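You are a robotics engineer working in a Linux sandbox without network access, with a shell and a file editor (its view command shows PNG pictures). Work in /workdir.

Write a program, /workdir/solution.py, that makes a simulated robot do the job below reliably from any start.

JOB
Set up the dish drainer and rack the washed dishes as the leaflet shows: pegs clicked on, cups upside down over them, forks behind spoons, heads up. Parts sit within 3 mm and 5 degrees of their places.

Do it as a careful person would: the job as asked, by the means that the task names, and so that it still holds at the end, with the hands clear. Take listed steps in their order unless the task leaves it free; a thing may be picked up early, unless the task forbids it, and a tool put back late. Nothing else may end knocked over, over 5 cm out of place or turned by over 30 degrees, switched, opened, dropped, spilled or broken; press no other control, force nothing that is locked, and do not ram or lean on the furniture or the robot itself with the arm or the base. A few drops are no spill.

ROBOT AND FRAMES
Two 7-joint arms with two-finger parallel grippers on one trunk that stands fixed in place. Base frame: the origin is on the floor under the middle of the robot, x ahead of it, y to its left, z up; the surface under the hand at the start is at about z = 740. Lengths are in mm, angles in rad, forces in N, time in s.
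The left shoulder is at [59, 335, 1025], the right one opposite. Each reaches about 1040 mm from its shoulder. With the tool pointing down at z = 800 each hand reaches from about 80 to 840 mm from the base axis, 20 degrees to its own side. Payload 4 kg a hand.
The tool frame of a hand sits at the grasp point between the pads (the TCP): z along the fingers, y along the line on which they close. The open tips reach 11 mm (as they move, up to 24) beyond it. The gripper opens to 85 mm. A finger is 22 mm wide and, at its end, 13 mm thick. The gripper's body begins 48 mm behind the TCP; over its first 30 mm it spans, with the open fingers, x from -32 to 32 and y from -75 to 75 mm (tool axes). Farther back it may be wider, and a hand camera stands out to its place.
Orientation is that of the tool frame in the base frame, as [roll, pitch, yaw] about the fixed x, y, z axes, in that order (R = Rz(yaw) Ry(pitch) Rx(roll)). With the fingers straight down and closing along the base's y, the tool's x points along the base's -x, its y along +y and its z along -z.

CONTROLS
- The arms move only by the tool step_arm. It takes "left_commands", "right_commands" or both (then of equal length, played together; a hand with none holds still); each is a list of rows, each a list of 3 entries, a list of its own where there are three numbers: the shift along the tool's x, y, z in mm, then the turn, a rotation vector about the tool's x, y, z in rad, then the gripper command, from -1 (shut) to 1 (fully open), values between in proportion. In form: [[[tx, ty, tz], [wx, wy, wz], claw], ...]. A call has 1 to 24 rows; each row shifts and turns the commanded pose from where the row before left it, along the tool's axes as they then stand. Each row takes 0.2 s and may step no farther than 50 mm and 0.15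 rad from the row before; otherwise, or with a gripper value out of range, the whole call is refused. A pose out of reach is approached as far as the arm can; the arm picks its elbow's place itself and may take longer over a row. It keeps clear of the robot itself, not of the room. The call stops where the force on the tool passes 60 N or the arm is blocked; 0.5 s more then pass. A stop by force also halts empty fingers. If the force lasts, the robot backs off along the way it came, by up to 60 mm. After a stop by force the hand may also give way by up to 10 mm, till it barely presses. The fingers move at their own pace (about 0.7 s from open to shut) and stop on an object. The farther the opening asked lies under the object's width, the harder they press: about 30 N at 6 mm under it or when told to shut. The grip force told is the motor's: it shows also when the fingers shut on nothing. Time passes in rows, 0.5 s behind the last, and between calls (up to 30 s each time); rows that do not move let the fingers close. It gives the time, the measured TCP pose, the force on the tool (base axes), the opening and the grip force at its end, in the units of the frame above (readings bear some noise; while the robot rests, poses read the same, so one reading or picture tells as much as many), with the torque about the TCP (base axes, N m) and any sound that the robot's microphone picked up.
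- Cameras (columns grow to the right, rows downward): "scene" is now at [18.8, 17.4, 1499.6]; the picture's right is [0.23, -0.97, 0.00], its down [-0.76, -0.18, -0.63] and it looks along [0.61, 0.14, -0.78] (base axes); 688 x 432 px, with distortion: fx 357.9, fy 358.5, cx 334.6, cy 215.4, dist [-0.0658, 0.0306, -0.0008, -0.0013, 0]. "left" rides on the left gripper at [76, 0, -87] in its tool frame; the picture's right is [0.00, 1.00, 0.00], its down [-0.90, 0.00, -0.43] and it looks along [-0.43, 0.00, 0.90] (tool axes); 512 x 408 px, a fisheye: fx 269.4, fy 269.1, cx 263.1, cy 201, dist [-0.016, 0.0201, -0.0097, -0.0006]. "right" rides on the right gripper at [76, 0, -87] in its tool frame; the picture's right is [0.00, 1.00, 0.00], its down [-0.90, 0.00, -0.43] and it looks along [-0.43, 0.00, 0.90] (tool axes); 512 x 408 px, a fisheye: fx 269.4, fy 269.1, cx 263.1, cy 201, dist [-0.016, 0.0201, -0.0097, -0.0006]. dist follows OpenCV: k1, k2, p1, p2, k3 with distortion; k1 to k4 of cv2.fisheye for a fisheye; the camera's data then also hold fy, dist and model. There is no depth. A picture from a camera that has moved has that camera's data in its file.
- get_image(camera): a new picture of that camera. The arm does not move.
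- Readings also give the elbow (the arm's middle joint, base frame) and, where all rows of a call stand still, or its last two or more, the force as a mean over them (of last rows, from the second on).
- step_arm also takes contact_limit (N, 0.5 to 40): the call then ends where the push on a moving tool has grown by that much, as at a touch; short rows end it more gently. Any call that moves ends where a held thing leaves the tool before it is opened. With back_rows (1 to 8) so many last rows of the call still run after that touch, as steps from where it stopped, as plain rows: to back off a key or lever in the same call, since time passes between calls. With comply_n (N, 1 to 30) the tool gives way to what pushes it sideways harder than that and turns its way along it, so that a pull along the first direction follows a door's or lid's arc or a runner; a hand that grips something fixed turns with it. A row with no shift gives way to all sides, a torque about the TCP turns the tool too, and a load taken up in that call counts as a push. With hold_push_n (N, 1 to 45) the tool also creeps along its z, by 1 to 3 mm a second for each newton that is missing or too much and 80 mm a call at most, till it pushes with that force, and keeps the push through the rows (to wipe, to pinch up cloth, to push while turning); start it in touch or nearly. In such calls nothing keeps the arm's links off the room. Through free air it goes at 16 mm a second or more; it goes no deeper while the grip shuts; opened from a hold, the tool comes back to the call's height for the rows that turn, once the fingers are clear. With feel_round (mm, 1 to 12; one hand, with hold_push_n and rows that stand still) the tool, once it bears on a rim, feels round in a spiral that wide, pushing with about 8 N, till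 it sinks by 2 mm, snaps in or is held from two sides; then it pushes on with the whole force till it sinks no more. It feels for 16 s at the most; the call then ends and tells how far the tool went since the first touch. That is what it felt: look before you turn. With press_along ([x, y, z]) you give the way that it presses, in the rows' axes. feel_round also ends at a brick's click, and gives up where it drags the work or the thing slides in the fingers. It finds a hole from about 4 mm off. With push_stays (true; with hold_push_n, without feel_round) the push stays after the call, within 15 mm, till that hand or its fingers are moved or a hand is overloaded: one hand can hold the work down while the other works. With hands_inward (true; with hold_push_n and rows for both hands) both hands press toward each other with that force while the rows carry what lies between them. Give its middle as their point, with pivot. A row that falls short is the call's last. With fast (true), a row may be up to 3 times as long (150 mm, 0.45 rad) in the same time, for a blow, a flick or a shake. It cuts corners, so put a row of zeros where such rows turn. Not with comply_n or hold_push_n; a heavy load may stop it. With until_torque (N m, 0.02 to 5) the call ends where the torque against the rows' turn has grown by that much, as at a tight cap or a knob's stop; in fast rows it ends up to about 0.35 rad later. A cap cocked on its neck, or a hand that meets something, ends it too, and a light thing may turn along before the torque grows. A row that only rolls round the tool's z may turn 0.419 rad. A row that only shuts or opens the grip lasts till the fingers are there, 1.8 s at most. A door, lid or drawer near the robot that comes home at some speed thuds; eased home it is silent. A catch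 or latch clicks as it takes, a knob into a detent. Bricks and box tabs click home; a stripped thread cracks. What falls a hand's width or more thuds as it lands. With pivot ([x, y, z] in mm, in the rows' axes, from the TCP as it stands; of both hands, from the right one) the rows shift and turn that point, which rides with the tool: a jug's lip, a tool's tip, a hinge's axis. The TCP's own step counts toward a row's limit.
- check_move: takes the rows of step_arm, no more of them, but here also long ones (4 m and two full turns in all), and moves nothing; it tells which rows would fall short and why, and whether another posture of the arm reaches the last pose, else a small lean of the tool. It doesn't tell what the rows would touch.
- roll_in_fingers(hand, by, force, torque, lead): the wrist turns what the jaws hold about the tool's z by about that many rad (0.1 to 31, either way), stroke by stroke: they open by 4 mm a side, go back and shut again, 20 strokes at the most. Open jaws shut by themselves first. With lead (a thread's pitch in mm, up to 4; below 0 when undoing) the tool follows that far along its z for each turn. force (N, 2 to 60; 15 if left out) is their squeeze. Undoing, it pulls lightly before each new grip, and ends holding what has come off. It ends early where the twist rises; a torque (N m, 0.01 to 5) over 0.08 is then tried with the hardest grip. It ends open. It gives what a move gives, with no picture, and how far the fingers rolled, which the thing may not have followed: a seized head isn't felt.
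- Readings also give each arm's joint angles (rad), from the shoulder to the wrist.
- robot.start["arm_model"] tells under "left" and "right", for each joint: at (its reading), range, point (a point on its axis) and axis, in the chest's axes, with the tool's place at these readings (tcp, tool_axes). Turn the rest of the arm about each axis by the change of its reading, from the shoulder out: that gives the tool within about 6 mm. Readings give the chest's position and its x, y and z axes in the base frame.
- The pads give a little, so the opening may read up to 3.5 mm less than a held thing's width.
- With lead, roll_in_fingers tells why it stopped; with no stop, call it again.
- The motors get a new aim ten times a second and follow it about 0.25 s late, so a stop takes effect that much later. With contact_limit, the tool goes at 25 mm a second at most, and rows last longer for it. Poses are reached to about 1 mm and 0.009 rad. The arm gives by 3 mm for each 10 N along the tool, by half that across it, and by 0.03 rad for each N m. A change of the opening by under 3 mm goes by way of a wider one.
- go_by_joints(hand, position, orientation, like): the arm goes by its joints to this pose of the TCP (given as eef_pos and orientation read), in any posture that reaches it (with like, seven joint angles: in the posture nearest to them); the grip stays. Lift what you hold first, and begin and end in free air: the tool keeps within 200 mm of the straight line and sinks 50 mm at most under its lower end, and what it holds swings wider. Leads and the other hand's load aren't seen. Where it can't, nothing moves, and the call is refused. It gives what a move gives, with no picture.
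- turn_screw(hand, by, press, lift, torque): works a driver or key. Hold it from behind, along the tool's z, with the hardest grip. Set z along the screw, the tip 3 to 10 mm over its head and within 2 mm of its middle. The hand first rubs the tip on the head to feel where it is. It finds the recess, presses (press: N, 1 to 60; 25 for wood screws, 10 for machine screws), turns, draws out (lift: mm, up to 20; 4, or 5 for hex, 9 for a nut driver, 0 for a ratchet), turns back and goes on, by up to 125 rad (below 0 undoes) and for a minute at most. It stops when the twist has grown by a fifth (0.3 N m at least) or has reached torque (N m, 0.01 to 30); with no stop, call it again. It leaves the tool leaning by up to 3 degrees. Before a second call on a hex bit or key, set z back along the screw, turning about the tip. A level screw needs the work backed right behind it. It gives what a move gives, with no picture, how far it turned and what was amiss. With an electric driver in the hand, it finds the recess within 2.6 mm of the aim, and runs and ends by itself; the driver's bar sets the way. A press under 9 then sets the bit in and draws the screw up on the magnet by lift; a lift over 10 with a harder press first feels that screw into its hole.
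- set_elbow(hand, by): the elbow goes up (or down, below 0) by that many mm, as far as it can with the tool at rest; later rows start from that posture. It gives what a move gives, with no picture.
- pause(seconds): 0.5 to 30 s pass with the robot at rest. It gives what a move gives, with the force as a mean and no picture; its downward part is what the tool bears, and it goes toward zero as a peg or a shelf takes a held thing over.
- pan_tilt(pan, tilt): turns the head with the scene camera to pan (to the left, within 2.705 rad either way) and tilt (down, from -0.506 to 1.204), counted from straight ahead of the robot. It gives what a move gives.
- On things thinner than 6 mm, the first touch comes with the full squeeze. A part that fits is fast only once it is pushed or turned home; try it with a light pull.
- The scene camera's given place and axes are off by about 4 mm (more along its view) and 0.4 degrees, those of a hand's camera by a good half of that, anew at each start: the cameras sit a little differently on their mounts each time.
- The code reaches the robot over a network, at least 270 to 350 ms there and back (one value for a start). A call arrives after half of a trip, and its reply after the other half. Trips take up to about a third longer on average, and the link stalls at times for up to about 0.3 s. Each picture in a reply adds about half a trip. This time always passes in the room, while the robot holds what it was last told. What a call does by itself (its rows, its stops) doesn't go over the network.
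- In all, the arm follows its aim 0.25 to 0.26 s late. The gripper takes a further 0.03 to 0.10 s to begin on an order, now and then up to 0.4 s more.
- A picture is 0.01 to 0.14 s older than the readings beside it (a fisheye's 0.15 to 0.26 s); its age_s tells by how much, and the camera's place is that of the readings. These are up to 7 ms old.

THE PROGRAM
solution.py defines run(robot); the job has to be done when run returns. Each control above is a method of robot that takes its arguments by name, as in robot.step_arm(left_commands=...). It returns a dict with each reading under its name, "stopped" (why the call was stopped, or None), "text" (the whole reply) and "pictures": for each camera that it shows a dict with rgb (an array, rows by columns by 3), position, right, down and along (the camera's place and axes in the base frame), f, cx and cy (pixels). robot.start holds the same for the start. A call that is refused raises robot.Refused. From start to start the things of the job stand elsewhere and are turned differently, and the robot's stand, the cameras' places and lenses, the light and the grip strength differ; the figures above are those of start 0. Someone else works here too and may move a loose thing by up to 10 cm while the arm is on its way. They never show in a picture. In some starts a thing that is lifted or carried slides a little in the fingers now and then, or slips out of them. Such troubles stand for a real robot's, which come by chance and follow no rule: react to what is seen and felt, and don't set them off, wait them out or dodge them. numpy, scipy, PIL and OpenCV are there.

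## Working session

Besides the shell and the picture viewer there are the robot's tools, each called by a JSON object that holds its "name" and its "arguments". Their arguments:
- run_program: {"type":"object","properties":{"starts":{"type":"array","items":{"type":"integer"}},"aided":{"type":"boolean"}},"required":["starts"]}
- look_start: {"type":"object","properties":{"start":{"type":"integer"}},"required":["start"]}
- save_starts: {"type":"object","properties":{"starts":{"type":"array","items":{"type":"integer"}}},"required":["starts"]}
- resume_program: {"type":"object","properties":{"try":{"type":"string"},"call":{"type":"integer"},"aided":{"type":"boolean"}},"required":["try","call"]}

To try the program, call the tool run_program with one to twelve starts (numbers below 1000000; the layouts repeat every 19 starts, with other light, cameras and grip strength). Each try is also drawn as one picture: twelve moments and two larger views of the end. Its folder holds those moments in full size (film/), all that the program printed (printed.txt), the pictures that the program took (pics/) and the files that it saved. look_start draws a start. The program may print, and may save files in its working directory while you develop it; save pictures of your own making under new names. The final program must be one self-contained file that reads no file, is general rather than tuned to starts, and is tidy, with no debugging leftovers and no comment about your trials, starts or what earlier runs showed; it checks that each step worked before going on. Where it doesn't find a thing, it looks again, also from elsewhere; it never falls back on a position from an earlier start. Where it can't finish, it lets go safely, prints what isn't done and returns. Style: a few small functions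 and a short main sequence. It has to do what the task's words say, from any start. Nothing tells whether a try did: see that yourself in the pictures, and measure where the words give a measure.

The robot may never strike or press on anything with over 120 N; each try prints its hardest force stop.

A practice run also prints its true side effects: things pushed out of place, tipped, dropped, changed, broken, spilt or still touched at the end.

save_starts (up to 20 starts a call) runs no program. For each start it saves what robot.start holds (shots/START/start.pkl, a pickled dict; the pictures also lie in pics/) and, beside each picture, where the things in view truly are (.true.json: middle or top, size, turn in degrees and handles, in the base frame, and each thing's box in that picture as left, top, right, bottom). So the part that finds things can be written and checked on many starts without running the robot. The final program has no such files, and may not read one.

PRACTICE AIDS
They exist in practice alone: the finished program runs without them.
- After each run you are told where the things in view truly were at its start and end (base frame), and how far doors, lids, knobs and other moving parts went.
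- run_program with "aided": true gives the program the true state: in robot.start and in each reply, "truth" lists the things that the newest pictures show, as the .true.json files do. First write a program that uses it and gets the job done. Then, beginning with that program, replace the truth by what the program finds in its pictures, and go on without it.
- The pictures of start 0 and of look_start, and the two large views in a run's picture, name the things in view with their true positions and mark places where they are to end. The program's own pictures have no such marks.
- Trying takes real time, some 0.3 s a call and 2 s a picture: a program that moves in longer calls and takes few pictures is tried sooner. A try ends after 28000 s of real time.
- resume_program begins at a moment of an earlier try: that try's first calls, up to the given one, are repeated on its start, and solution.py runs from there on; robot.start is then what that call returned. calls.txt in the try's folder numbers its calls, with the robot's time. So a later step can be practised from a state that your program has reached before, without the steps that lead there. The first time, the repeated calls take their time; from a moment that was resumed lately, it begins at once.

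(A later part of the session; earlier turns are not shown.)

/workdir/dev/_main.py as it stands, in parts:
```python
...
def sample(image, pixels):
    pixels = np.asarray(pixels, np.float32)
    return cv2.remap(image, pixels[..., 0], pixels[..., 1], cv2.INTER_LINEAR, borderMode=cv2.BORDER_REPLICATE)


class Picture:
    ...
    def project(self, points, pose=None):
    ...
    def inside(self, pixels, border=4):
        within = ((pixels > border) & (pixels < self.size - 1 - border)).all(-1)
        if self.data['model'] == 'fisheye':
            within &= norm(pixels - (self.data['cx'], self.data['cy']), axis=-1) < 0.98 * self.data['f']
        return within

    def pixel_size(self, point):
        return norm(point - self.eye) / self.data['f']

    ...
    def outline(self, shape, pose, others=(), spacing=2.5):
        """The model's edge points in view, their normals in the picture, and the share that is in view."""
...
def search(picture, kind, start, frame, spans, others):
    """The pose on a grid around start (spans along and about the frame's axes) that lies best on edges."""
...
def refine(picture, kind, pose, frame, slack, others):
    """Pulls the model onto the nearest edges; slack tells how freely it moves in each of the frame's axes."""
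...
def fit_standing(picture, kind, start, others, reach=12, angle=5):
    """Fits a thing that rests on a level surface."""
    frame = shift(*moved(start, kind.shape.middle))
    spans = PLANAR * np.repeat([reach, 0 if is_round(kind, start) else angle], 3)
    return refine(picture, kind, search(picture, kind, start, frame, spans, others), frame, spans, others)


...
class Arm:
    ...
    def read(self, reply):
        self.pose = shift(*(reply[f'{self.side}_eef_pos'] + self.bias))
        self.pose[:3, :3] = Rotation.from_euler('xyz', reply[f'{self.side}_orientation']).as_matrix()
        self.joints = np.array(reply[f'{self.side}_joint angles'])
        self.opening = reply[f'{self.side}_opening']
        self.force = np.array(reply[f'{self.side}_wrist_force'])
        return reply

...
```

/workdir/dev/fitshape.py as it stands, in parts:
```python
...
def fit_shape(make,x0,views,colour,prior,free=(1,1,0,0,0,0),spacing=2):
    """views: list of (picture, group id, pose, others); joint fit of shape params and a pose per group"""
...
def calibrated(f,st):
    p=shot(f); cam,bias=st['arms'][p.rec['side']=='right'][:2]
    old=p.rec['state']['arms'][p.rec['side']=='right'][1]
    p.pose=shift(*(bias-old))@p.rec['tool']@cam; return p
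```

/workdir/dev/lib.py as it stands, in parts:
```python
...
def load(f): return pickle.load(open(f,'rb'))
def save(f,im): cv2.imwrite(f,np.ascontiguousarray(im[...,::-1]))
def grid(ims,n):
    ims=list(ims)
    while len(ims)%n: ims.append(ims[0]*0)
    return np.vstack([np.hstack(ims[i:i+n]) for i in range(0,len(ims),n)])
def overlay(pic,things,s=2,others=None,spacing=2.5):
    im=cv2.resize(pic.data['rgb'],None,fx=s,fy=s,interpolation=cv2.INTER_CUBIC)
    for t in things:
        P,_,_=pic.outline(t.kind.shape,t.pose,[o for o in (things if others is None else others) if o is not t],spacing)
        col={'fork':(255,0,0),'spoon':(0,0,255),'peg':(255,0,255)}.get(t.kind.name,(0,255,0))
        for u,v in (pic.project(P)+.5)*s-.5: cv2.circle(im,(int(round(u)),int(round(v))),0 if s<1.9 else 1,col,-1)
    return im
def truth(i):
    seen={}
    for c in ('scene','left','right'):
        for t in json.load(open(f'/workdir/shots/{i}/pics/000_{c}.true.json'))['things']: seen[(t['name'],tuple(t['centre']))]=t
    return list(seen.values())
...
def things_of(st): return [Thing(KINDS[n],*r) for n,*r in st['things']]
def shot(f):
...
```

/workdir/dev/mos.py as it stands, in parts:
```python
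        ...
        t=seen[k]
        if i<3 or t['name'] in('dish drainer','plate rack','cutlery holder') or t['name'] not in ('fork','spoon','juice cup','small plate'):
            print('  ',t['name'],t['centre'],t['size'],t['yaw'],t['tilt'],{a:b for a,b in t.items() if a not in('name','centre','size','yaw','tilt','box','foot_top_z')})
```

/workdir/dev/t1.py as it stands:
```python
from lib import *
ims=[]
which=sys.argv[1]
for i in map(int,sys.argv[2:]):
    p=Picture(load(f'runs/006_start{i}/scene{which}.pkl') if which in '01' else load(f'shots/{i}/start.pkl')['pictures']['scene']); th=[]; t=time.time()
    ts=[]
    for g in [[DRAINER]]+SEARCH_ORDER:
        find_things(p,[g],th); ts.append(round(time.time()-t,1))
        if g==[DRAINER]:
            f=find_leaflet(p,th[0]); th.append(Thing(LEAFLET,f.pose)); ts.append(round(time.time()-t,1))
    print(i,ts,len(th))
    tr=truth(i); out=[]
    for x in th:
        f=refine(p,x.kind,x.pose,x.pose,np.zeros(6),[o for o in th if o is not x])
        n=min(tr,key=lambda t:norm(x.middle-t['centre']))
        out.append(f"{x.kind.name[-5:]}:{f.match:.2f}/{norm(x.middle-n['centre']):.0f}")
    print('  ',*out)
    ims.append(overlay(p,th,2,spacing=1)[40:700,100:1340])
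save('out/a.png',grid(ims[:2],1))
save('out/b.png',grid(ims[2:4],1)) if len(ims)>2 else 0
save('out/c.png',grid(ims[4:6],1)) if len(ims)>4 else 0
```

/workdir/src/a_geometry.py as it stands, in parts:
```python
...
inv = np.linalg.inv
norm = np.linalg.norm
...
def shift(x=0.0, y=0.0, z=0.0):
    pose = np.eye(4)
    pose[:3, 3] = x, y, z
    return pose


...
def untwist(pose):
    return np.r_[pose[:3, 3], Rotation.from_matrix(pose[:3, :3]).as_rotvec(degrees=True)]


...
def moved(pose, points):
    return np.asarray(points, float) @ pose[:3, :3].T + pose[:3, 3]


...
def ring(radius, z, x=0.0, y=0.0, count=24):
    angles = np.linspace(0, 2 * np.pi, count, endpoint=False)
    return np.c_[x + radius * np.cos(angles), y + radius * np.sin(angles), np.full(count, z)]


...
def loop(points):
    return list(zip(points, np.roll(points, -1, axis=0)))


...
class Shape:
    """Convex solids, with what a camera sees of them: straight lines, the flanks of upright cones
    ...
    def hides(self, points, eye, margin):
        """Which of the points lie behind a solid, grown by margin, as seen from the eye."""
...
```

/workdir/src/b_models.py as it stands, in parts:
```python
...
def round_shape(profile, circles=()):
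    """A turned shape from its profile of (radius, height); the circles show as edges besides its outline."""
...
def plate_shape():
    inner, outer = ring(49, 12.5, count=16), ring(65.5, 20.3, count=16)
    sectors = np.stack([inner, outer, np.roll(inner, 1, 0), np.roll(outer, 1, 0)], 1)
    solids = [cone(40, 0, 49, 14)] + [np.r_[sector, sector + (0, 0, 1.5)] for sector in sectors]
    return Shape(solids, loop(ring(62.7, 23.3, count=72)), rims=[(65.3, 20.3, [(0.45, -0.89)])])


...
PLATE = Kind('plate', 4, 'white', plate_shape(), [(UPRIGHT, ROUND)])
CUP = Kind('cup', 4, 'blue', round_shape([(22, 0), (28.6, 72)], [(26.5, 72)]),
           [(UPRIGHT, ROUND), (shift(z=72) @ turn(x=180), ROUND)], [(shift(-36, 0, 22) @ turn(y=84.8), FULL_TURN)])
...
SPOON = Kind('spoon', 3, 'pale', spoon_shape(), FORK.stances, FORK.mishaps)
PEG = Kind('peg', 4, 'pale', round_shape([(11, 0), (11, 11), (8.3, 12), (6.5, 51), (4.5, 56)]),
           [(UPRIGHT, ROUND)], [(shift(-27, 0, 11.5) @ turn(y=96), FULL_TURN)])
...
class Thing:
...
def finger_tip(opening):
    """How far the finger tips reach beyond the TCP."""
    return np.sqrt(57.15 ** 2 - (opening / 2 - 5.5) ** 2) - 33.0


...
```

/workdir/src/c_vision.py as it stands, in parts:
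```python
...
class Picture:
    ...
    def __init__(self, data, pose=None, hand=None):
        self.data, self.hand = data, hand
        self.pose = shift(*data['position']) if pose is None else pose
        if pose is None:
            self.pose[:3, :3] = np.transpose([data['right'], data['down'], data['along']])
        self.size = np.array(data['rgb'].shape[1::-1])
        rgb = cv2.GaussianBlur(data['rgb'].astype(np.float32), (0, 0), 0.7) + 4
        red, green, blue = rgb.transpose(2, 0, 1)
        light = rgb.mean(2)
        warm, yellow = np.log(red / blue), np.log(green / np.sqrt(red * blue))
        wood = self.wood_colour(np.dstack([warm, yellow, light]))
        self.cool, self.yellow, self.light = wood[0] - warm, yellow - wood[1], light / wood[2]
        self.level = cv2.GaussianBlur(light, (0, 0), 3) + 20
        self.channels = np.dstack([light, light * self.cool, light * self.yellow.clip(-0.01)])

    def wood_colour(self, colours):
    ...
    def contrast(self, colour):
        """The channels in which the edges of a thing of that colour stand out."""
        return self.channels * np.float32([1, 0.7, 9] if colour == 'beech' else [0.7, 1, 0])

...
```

View /workdir/out/a.png

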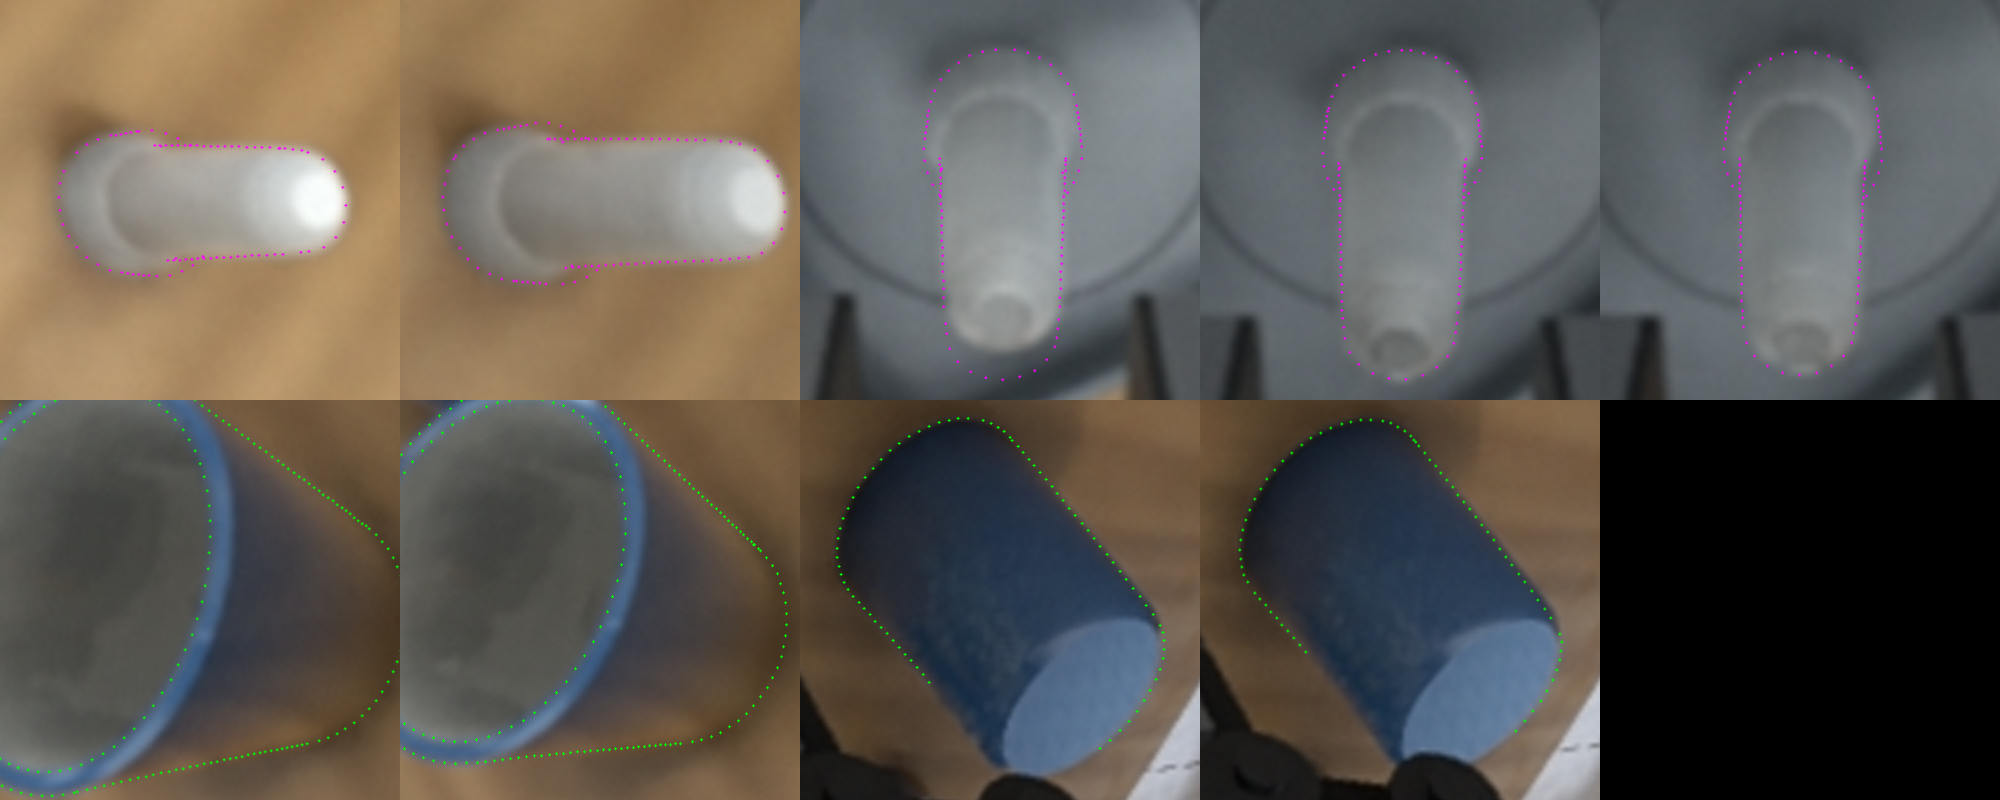

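```bash
cd /workdir && cat > /tmp/t.py <<'EOF'
import sys; sys.path.insert(0,'dev')
from fitshape import *
st=load('runs/011_start2/ck0174.pkl'); th=things_of(st)
fs=[f for f in sorted(glob.glob('runs/008_start2/p0*.pkl')+glob.glob('runs/01[01]_start2/p0*.pkl')) if load(f)['side']!='scene']
ps=[calibrated(f,st) for f in fs[:-1]]
tr=[t['centre'] for t in truth(2) if t['name']=='small plate']
R,Z=np.meshgrid(np.arange(56,72,.1),np.arange(28,14,-.1)); bins={}
for p in ps:
    rgb=p.data['rgb'].astype(np.float32)
    for i,c in enumerate(tr):
        for a in np.radians(np.arange(0,360,4)):
            u=np.array([np.cos(a),np.sin(a),0]); P=np.array([c[0],c[1],740])+R[...,None]*u+Z[...,None]*[0,0,1]; m=P[60,80]
            if p.pixel_size(m)>1.15 or not p.inside(p.project(m),15) or p.hand[0].hides(moved(inv(p.hand[1]),[m]),moved(inv(p.hand[1]),p.eye),10)[0]: continue
            e=p.eye-m; ang=np.degrees(np.arctan2(e[2],e@u))
            if abs(np.cross(u,e)[2])>.75*norm(e): continue
            bins.setdefault(int(ang//20),[]).append(sample(rgb,p.project(P)))
ims=[]
for k in sorted(bins):
    im=cv2.resize(np.mean(bins[k],0).astype(np.uint8),None,fx=3,fy=3)
    for r in range(56,72,2): cv2.line(im,((r-56)*30,0),((r-56)*30,420),(255,0,0) if r==64 else (0,0,0),1)
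    for z in range(14,28,2): cv2.line(im,(0,(28-z)*30),(480,(28-z)*30),(255,0,0) if z==22 else (0,0,0),1)
    cv2.putText(im,f'{k*20}: n={len(bins[k])}',(5,20),0,.7,(255,255,0),2); ims.append(im)
save('out/a.png',grid(ims,4))
print([t for t in truth(2) if t['name']=='small plate'][0])
EOF
python /tmp/t.py
```

```text
{'name': 'small plate', 'centre': [386.0, 446.0, 752.0], 'size': [130.0, 130.0, 24.0], 'yaw': 175.0, 'tilt': 0, 'foot_top_z': [740.0, 764.0], 'box': [526, 85, 563, 154]}
```

View /workdir/out/a.png

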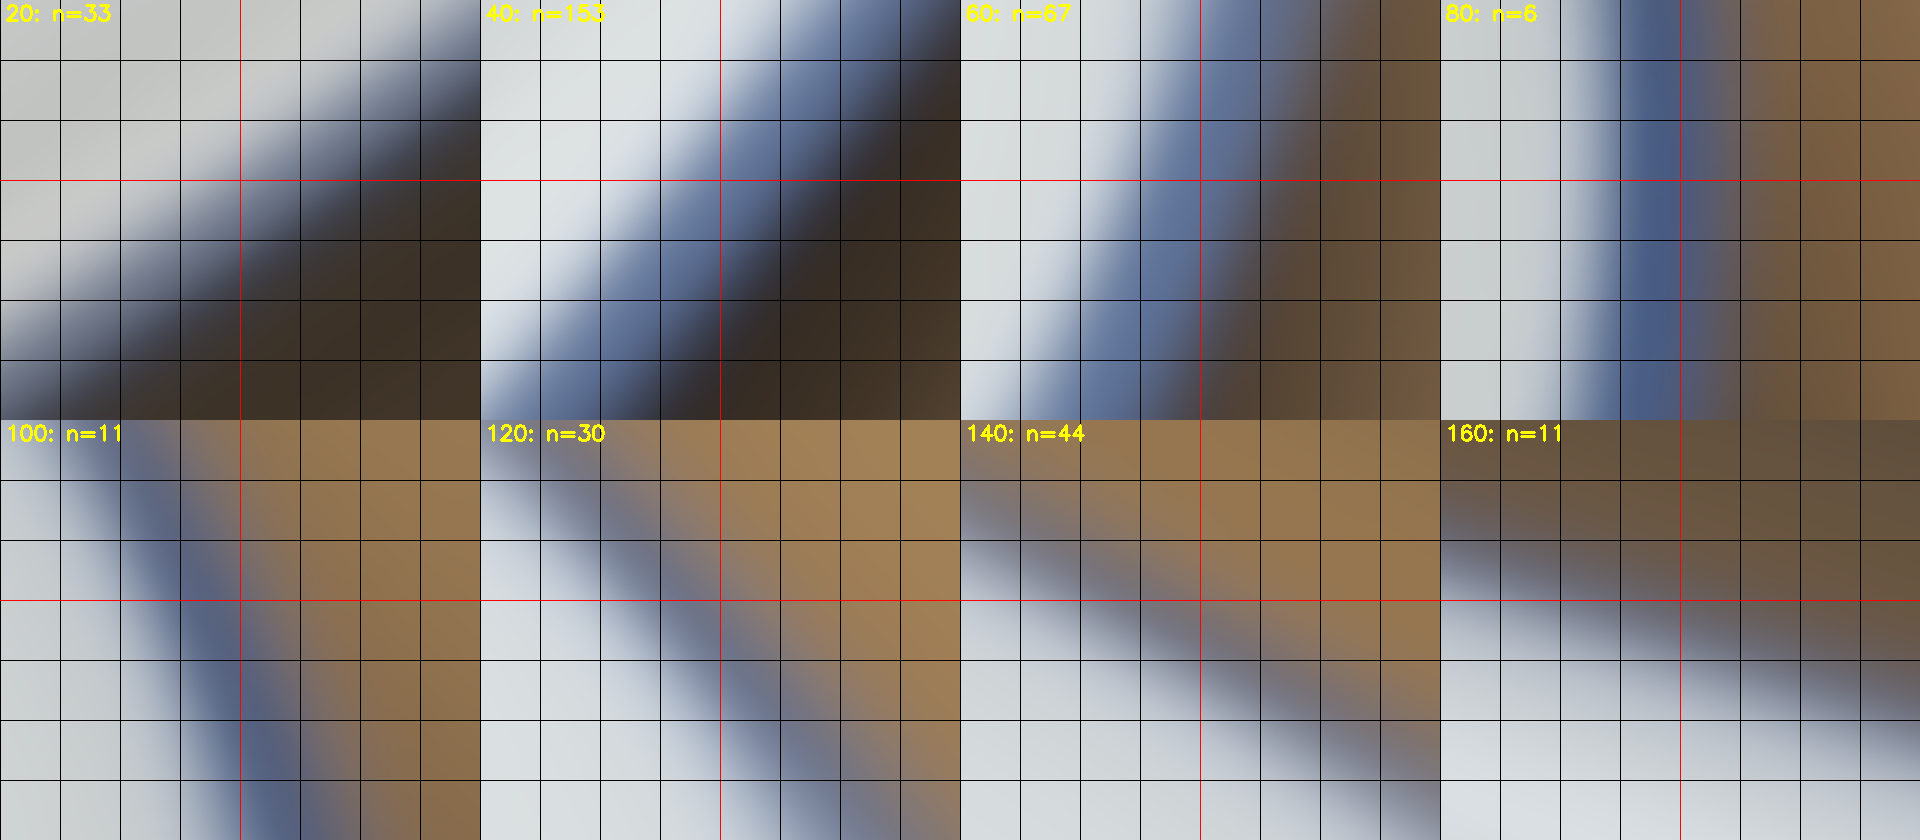

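```bash
cd /workdir && python - <<'EOF'
p='src/b_models.py'; s=open(p).read()
s=s.replace("ring(49, 12.5, count=16), ring(65.5, 20.3, count=16)","ring(49, 12.5, count=16), ring(64.5, 20, count=16)")
s=s.replace("return Shape(solids, loop(ring(62.7, 23.3, count=72)), rims=[(65.3, 20.3, [(0.45, -0.89)])])","return Shape(solids, rims=[(61.6, 21.6, [(-1, 1)]), (63, 23, [(1, -1)]), (63.6, 19.5, [(1, -2.5)])])")
s=s.replace("round_shape([(22, 0), (28.6, 72)], [(26.5, 72)])","round_shape([(22.3, 0), (28.9, 71.7)], [(26, 72)])")
s=s.replace("round_shape([(11, 0), (11, 11), (8.3, 12), (6.5, 51), (4.5, 56)])","round_shape([(11, 0), (10.3, 11), (8.4, 12), (6.4, 52), (5.3, 55.5)])")
open(p,'w').write(s)
EOF
cat > /tmp/t.py <<'EOF'
import sys; sys.path.insert(0,'dev')
from fitshape import *
st=load('runs/011_start2/ck0174.pkl'); th=things_of(st)
fs=[f for f in sorted(glob.glob('runs/008_start2/p0*.pkl')+glob.glob('runs/01[01]_start2/p0*.pkl')) if load(f)['side']!='scene']
ps=[calibrated(f,st) for f in fs]
tr=[t['centre'] for t in truth(2) if t['name']=='small plate']
for f,p in zip(fs,ps):
    for i,c in enumerate(tr):
        pose=shift(c[0],c[1],740)
        if p.outline(PLATE.shape,pose)[2]>.6 and p.pixel_size(pose[:3,3])<1.6 and not (i==0 and p.load):
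            r=fit_standing(p,PLATE,pose,[]); print(f[-9:-4],i,(r.pose[:3,3]-pose[:3,3])[:2].round(1),round(r.match,2),end=' | ')
print()
p=shot('runs/011_start2/p0193.pkl'); T=p.rec['tool']
s=search(p,PLATE,T@p.held,T,np.array([6,0,6,16,0,0]),[]); f=refine(p,PLATE,s,T,np.array([4,1,4,5,.3,2]),[]); print(untwist(inv(T)@f.pose@inv(p.held)),f.match, moved(inv(T)@f.pose,ring(63.3,21.4,count=360))[moved(inv(T)@f.pose,ring(63.3,21.4,count=360))[:,2].argmin()])
ims=[overlay(p,[Thing(PLATE,f.pose)],4,spacing=3)[350:1250,850:1450]]
for n in ('010_start2/p0095','011_start2/p0120','011_start2/p0167'):
    p=shot(f'runs/{n}.pkl'); ims.append(overlay(p,[p.load],6,spacing=3)[1050:1950,1270:1870])
save('out/a.png',np.hstack(ims))
EOF
python /tmp/t.py
```

```text
p0010 2 [-2.7 -4.1] 0.82 | p0017 2 [-1.7 -4.4] 0.83 | p0046 2 [-1.8 -5.4] 0.7 | p0053 2 [-0.6 -5.4] 0.5 | p0095 2 [-4.4 -2.4] 0.66 | p0103 2 [-0.3  1. ] 0.91 | p0120 2 [ 0.8 -5.6] 0.82 | p0128 2 [ 0.8 -5.1] 0.77 | p0179 0 [ 0.2 -0.9] 0.9 | p0179 1 [-0.8 -6.4] 0.97 | p0181 0 [ 0.2 -6.2] 0.52 | p0181 1 [ 0.4 -8.6] 0.76 | p0193 2 [0.8 1.6] 0.64 | 
[-0.58  0.98  2.    9.71 -0.07 -0.71] 0.9884306831619126 [-0.97 -1.88 11.66]
```

View /workdir/out/a.png

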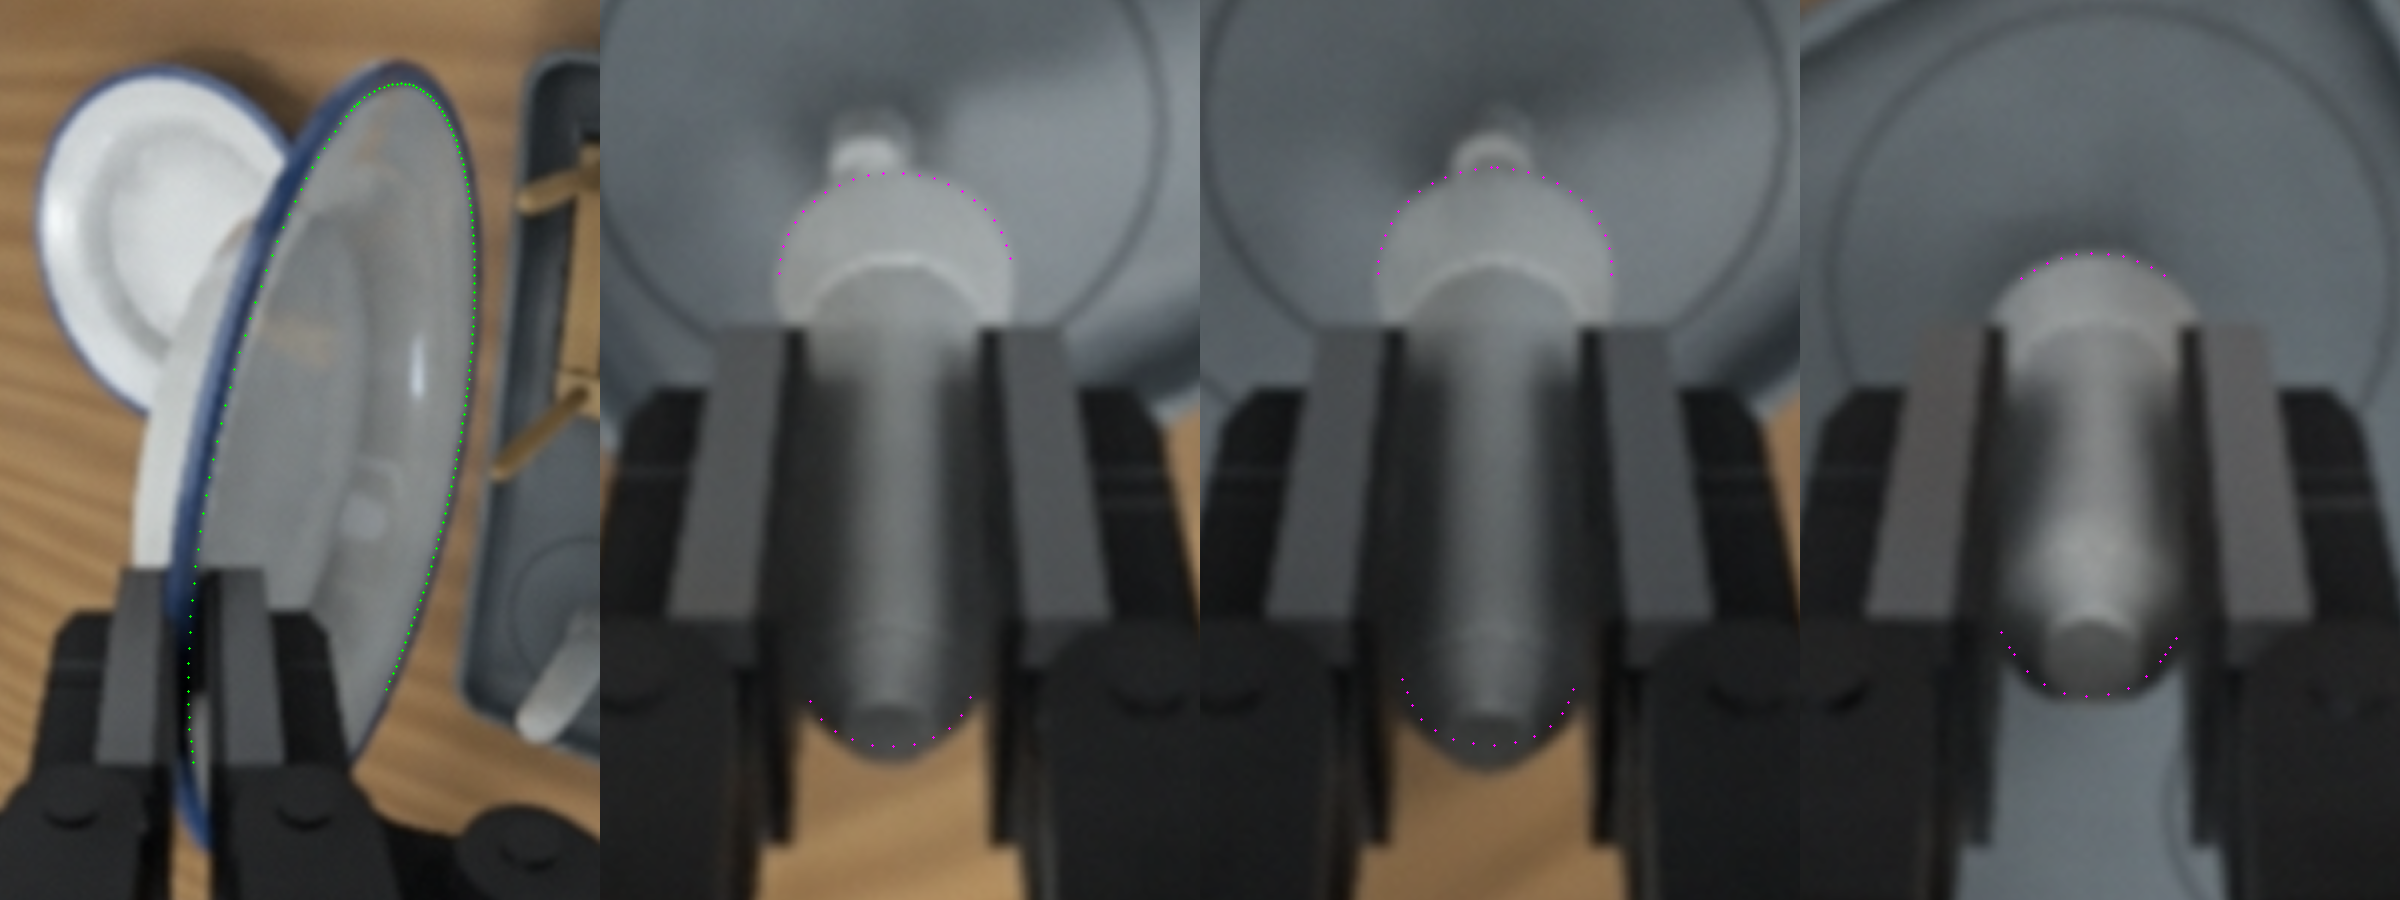

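```bash
cd /workdir && cat > /tmp/t.py <<'EOF'
import sys; sys.path.insert(0,'dev')
from fitshape import *
st=load('runs/011_start2/ck0174.pkl'); th=things_of(st)
ims=[]
for n,c in (('010_start2/p0046',(589,395)),('011_start2/p0181',(386,446)),('011_start2/p0128',(589,395))):
    p=calibrated(f'runs/{n}.pkl',st); pose=shift(*c,740); r=fit_standing(p,PLATE,pose,[]); s=search(p,PLATE,pose,pose,np.array([12,12,0,0,0,0]),[])
    print(s[:3,3]-pose[:3,3],r.pose[:3,3]-pose[:3,3],refine(p,PLATE,pose,pose,np.array([12,12,0,0,0,0]),[]).match)
    u,v=p.project(moved(pose,(0,0,20)))*3
    for q in (pose,r.pose): ims.append(cv2.getRectSubPix(overlay(p,[Thing(PLATE,q)],3,spacing=3),(340,520),(float(u),float(v))))
save('out/a.png',np.hstack(ims))
EOF
python /tmp/t.py
```

```text
[-2. -6.  0.] [-1.81 -5.43  0.  ] 0.9954234767142016
[ 0.   -6.86  0.  ] [ 0.19 -6.24  0.  ] 0.8330019592508469
[ 0. -3.  0.] [ 0.75 -5.14  0.  ] 0.7380188921732562
```

View /workdir/out/a.png

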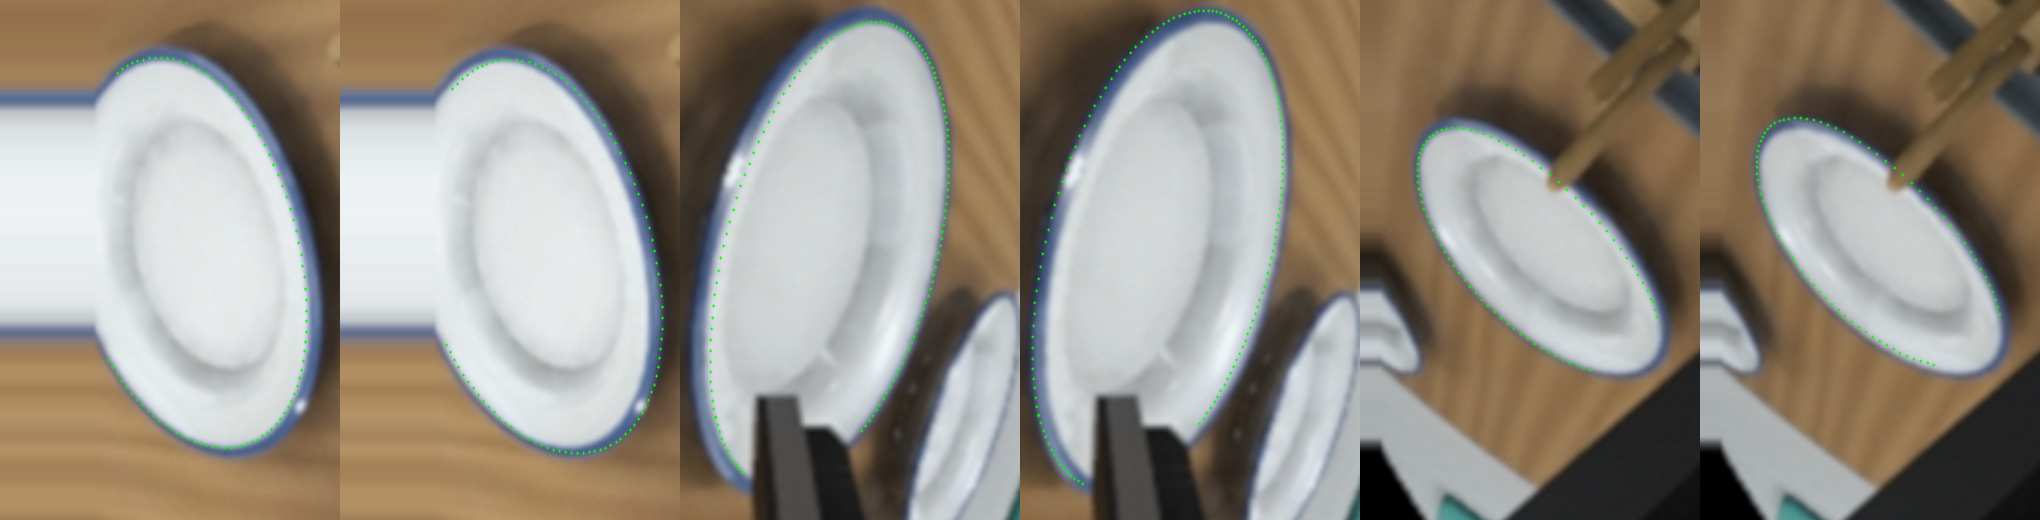

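```bash
cd /workdir && python - <<'EOF'
p='src/c_vision.py'; s=open(p).read()
s=s.replace('''        self.channels = np.dstack([light, light * self.cool, light * self.yellow.clip(-0.01)])
''','''        whiteness = np.maximum(np.minimum(red, blue), 0.65 * wood[2])
        self.channels = np.dstack([light, light * self.cool, light * self.yellow.clip(-0.01), whiteness])
''')
s=s.replace('''np.float32([1, 0.7, 9] if colour == 'beech' else [0.7, 1, 0])''','''np.float32({'beech': [1, 0.7, 9, 0], 'white': [0, 0, 0, 1.3]}.get(colour, [0.7, 1, 0, 0]))''')
open(p,'w').write(s)
EOF
cat > /tmp/t.py <<'EOF'
import sys; sys.path.insert(0,'dev')
from fitshape import *
st=load('runs/011_start2/ck0174.pkl'); th=things_of(st)
fs=[f for f in sorted(glob.glob('runs/008_start2/p0*.pkl')+glob.glob('runs/01[01]_start2/p0*.pkl')) if load(f)['side']!='scene']
ps=[calibrated(f,st) for f in fs]
tr=[t['centre'] for t in truth(2) if t['name']=='small plate']
for f,p in zip(fs,ps):
    for i,c in enumerate(tr):
        pose=shift(c[0],c[1],740)
        if p.outline(PLATE.shape,pose)[2]>.6 and p.pixel_size(pose[:3,3])<1.6 and not (i==0 and p.load):
            r=fit_standing(p,PLATE,pose,[]); print(f[-9:-4],i,(r.pose[:3,3]-pose[:3,3])[:2].round(1),round(r.match,2),end=' | ')
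print()
p=shot('runs/011_start2/p0193.pkl'); T=p.rec['tool']
s=search(p,PLATE,T@p.held,T,np.array([6,0,6,16,0,0]),[]); f=refine(p,PLATE,s,T,np.array([4,1,4,5,.3,2]),[]); print(untwist(inv(T)@f.pose@inv(p.held)),f.match, moved(inv(T)@f.pose,ring(63.3,21.4,count=360))[moved(inv(T)@f.pose,ring(63.3,21.4,count=360))[:,2].argmin()],finger_tip(4))
EOF
python /tmp/t.py; python dev/t1.py 1 2 10 17 | cut -c1-330
```

```text
p0010 2 [ 0.1 -1.6] 0.94 | p0017 2 [-1.4  0.1] 0.98 | p0046 2 [-0.4 -0.5] 0.95 | p0053 2 [ 0.2 -0.3] 0.92 | p0095 2 [-0.4 -0.8] 0.87 | p0103 2 [-0.3  0.8] 0.98 | p0120 2 [-1.6 -2.5] 0.97 | p0128 2 [-1.6 -1.6] 0.96 | p0179 0 [ 0.3 -1.2] 0.92 | p0179 1 [-0.2 -5.3] 0.95 | p0181 0 [ 1.3 -2.1] 0.87 | p0181 1 [ 1.2 -8. ] 0.88 | p0193 2 [ 0.3 -0.3] 0.64 | 
[ 0.14 -0.04 -3.61 10.14  0.   -0.01] 0.9334147534057518 [-0.22 -2.98  6.02] 24.042725215403237Traceback (most recent call last):
  File "/workdir/dev/t1.py", line 7, in <module>
    for g in [[DRAINER]]+SEARCH_ORDER:
                         ^^^^^^^^^^^^
NameError: name 'SEARCH_ORDER' is not defined
```

```bash
cd /workdir && sed -i 's/SEARCH_ORDER/GROUPS/' dev/t1.py && cat > /tmp/t.py <<'EOF'
import sys; sys.path.insert(0,'dev')
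from fitshape import *
import copy
st=load('runs/011_start2/ck0174.pkl'); th=things_of(st)
fs=[f for f in sorted(glob.glob('runs/008_start2/p0*.pkl')+glob.glob('runs/01[01]_start2/p0*.pkl')) if load(f)['side']!='scene']
ps=[calibrated(f,st) for f in fs]
tr=[t['centre'] for t in truth(2) if t['name']=='small plate']
views=[]
for f,p in zip(fs[:-1],ps):
    for i,c in enumerate(tr):
        pose=shift(c[0],c[1],740)
        if p.outline(PLATE.shape,pose)[2]>.6 and p.pixel_size(pose[:3,3])<1.3: views.append((p,i,pose,[]))
def make(x): s=copy.copy(PLATE.shape); s.rims=[(x[0], x[1], [(-1, 1)]), (x[0]+1.4+x[2], x[1]+1.4+x[2], [(1, -1)]), (63.6, 19.5, [(1, -2.5)])]; return s
x,d=fit_shape(make,[61.6,21.6,0],views,'white',np.array([1,1.,1]))
PLATE.shape=make(x)
p=shot('runs/011_start2/p0193.pkl'); T=p.rec['tool']
s=search(p,PLATE,T@p.held,T,np.array([6,0,6,16,0,0]),[]); f=refine(p,PLATE,s,T,np.array([4,1,4,5,.3,2]),[]); print(untwist(inv(T)@f.pose@inv(p.held)),f.match, moved(inv(T)@f.pose,ring(63.3,21.4,count=360))[moved(inv(T)@f.pose,ring(63.3,21.4,count=360))[:,2].argmin()],finger_tip(4))
EOF
python /tmp/t.py; python dev/t1.py 1 2 10 17 | cut -c1-330
```

```text
[61.35 20.39 -1.85] median 0.28 {0: array([-0., -0.]), 2: array([-0.4,  0.5])}
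[ 0.27  0.24 -3.37  9.63  0.01  0.06] 0.822350345568393 [-0.08 -2.61  6.29] 24.042725215403237
2 [0.8, 1.4, 1.8, 2.2, 4.8, 6.3, 6.7, 10.9] 21
   ainer:0.92/4 aflet:1.00/286 plate:0.97/4 plate:1.00/3 plate:0.99/3 plate:0.97/4 cup:0.97/5 cup:0.98/5 cup:0.82/8 older:0.89/8 spoon:0.85/4 spoon:0.96/3 spoon:0.92/4 spoon:0.99/5 spoon:0.74/45 fork:0.94/5 peg:0.96/151 peg:1.00/141 peg:0.90/95 peg:1.00/139  rack:0.93/3
10 [0.9, 1.4, 1.9, 2.4, 5.1, 6.8, 7.2, 10.7] 22
   ainer:0.87/15 aflet:0.90/271 plate:0.99/13 plate:1.00/17 plate:1.00/14 plate:1.00/16 cup:0.90/19 cup:0.96/17 cup:0.85/13 cup:0.87/14 older:0.96/18 fork:0.74/19 spoon:0.80/14 fork:0.93/15 spoon:0.68/41 spoon:0.89/16 spoon:0.81/17 peg:1.00/133 peg:1.00/155 peg:0.98/166 peg:0.99/85  rack:0.86/18
17 [0.8, 1.6, 1.9, 2.3, 5.0, 6.5, 6.8, 10.2] 22
   ainer:0.93/9 aflet:0.55/276 plate:1.00/13 plate:1.00/9 plate:1.00/16 plate:0.84/10 cup:0.90/12 cup:0.84/10 cup:0.72/8 cup:0.72/7 older:0.91/9 fork:0.76/8 spoon:0.91/7 spoon:0.84/7 spoon:0.70/38 spoon:0.78/9 fork:0.69/8 peg:1.00/135 peg:0.98/111 peg:0.96/167 peg:1.00/142  rack:0.95/6
```

```bash
cd /workdir; ls; ls src dev runs; wc -l src/*
```

```text
dev
out
pics
runs
shots
solution.py
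src
start0
dev:
_main.py
base.py
build.py
cal.py
cam.py
col.py
col2.py
e1.py
e2.py
fitshape.py
kin.py
lib.py
m2.py
m3.py
meas.py
mos.py
mos2.py
show.py
t1.py
tail.py

runs:
002_start1
003_start7
004_start7
005_start7
006_start0
006_start10
006_start17
006_start2
006_start3
006_start8
007_start2
008_start2
009_start2
010_start2
011_start2

src:
a_geometry.py
b_models.py
c_vision.py
d_arm.py
e_plan.py
f_scene.py
g_job.py
  172 src/a_geometry.py
  147 src/b_models.py
  315 src/c_vision.py
  142 src/d_arm.py
  231 src/e_plan.py
  130 src/f_scene.py
  162 src/g_job.py
 1299 total
```

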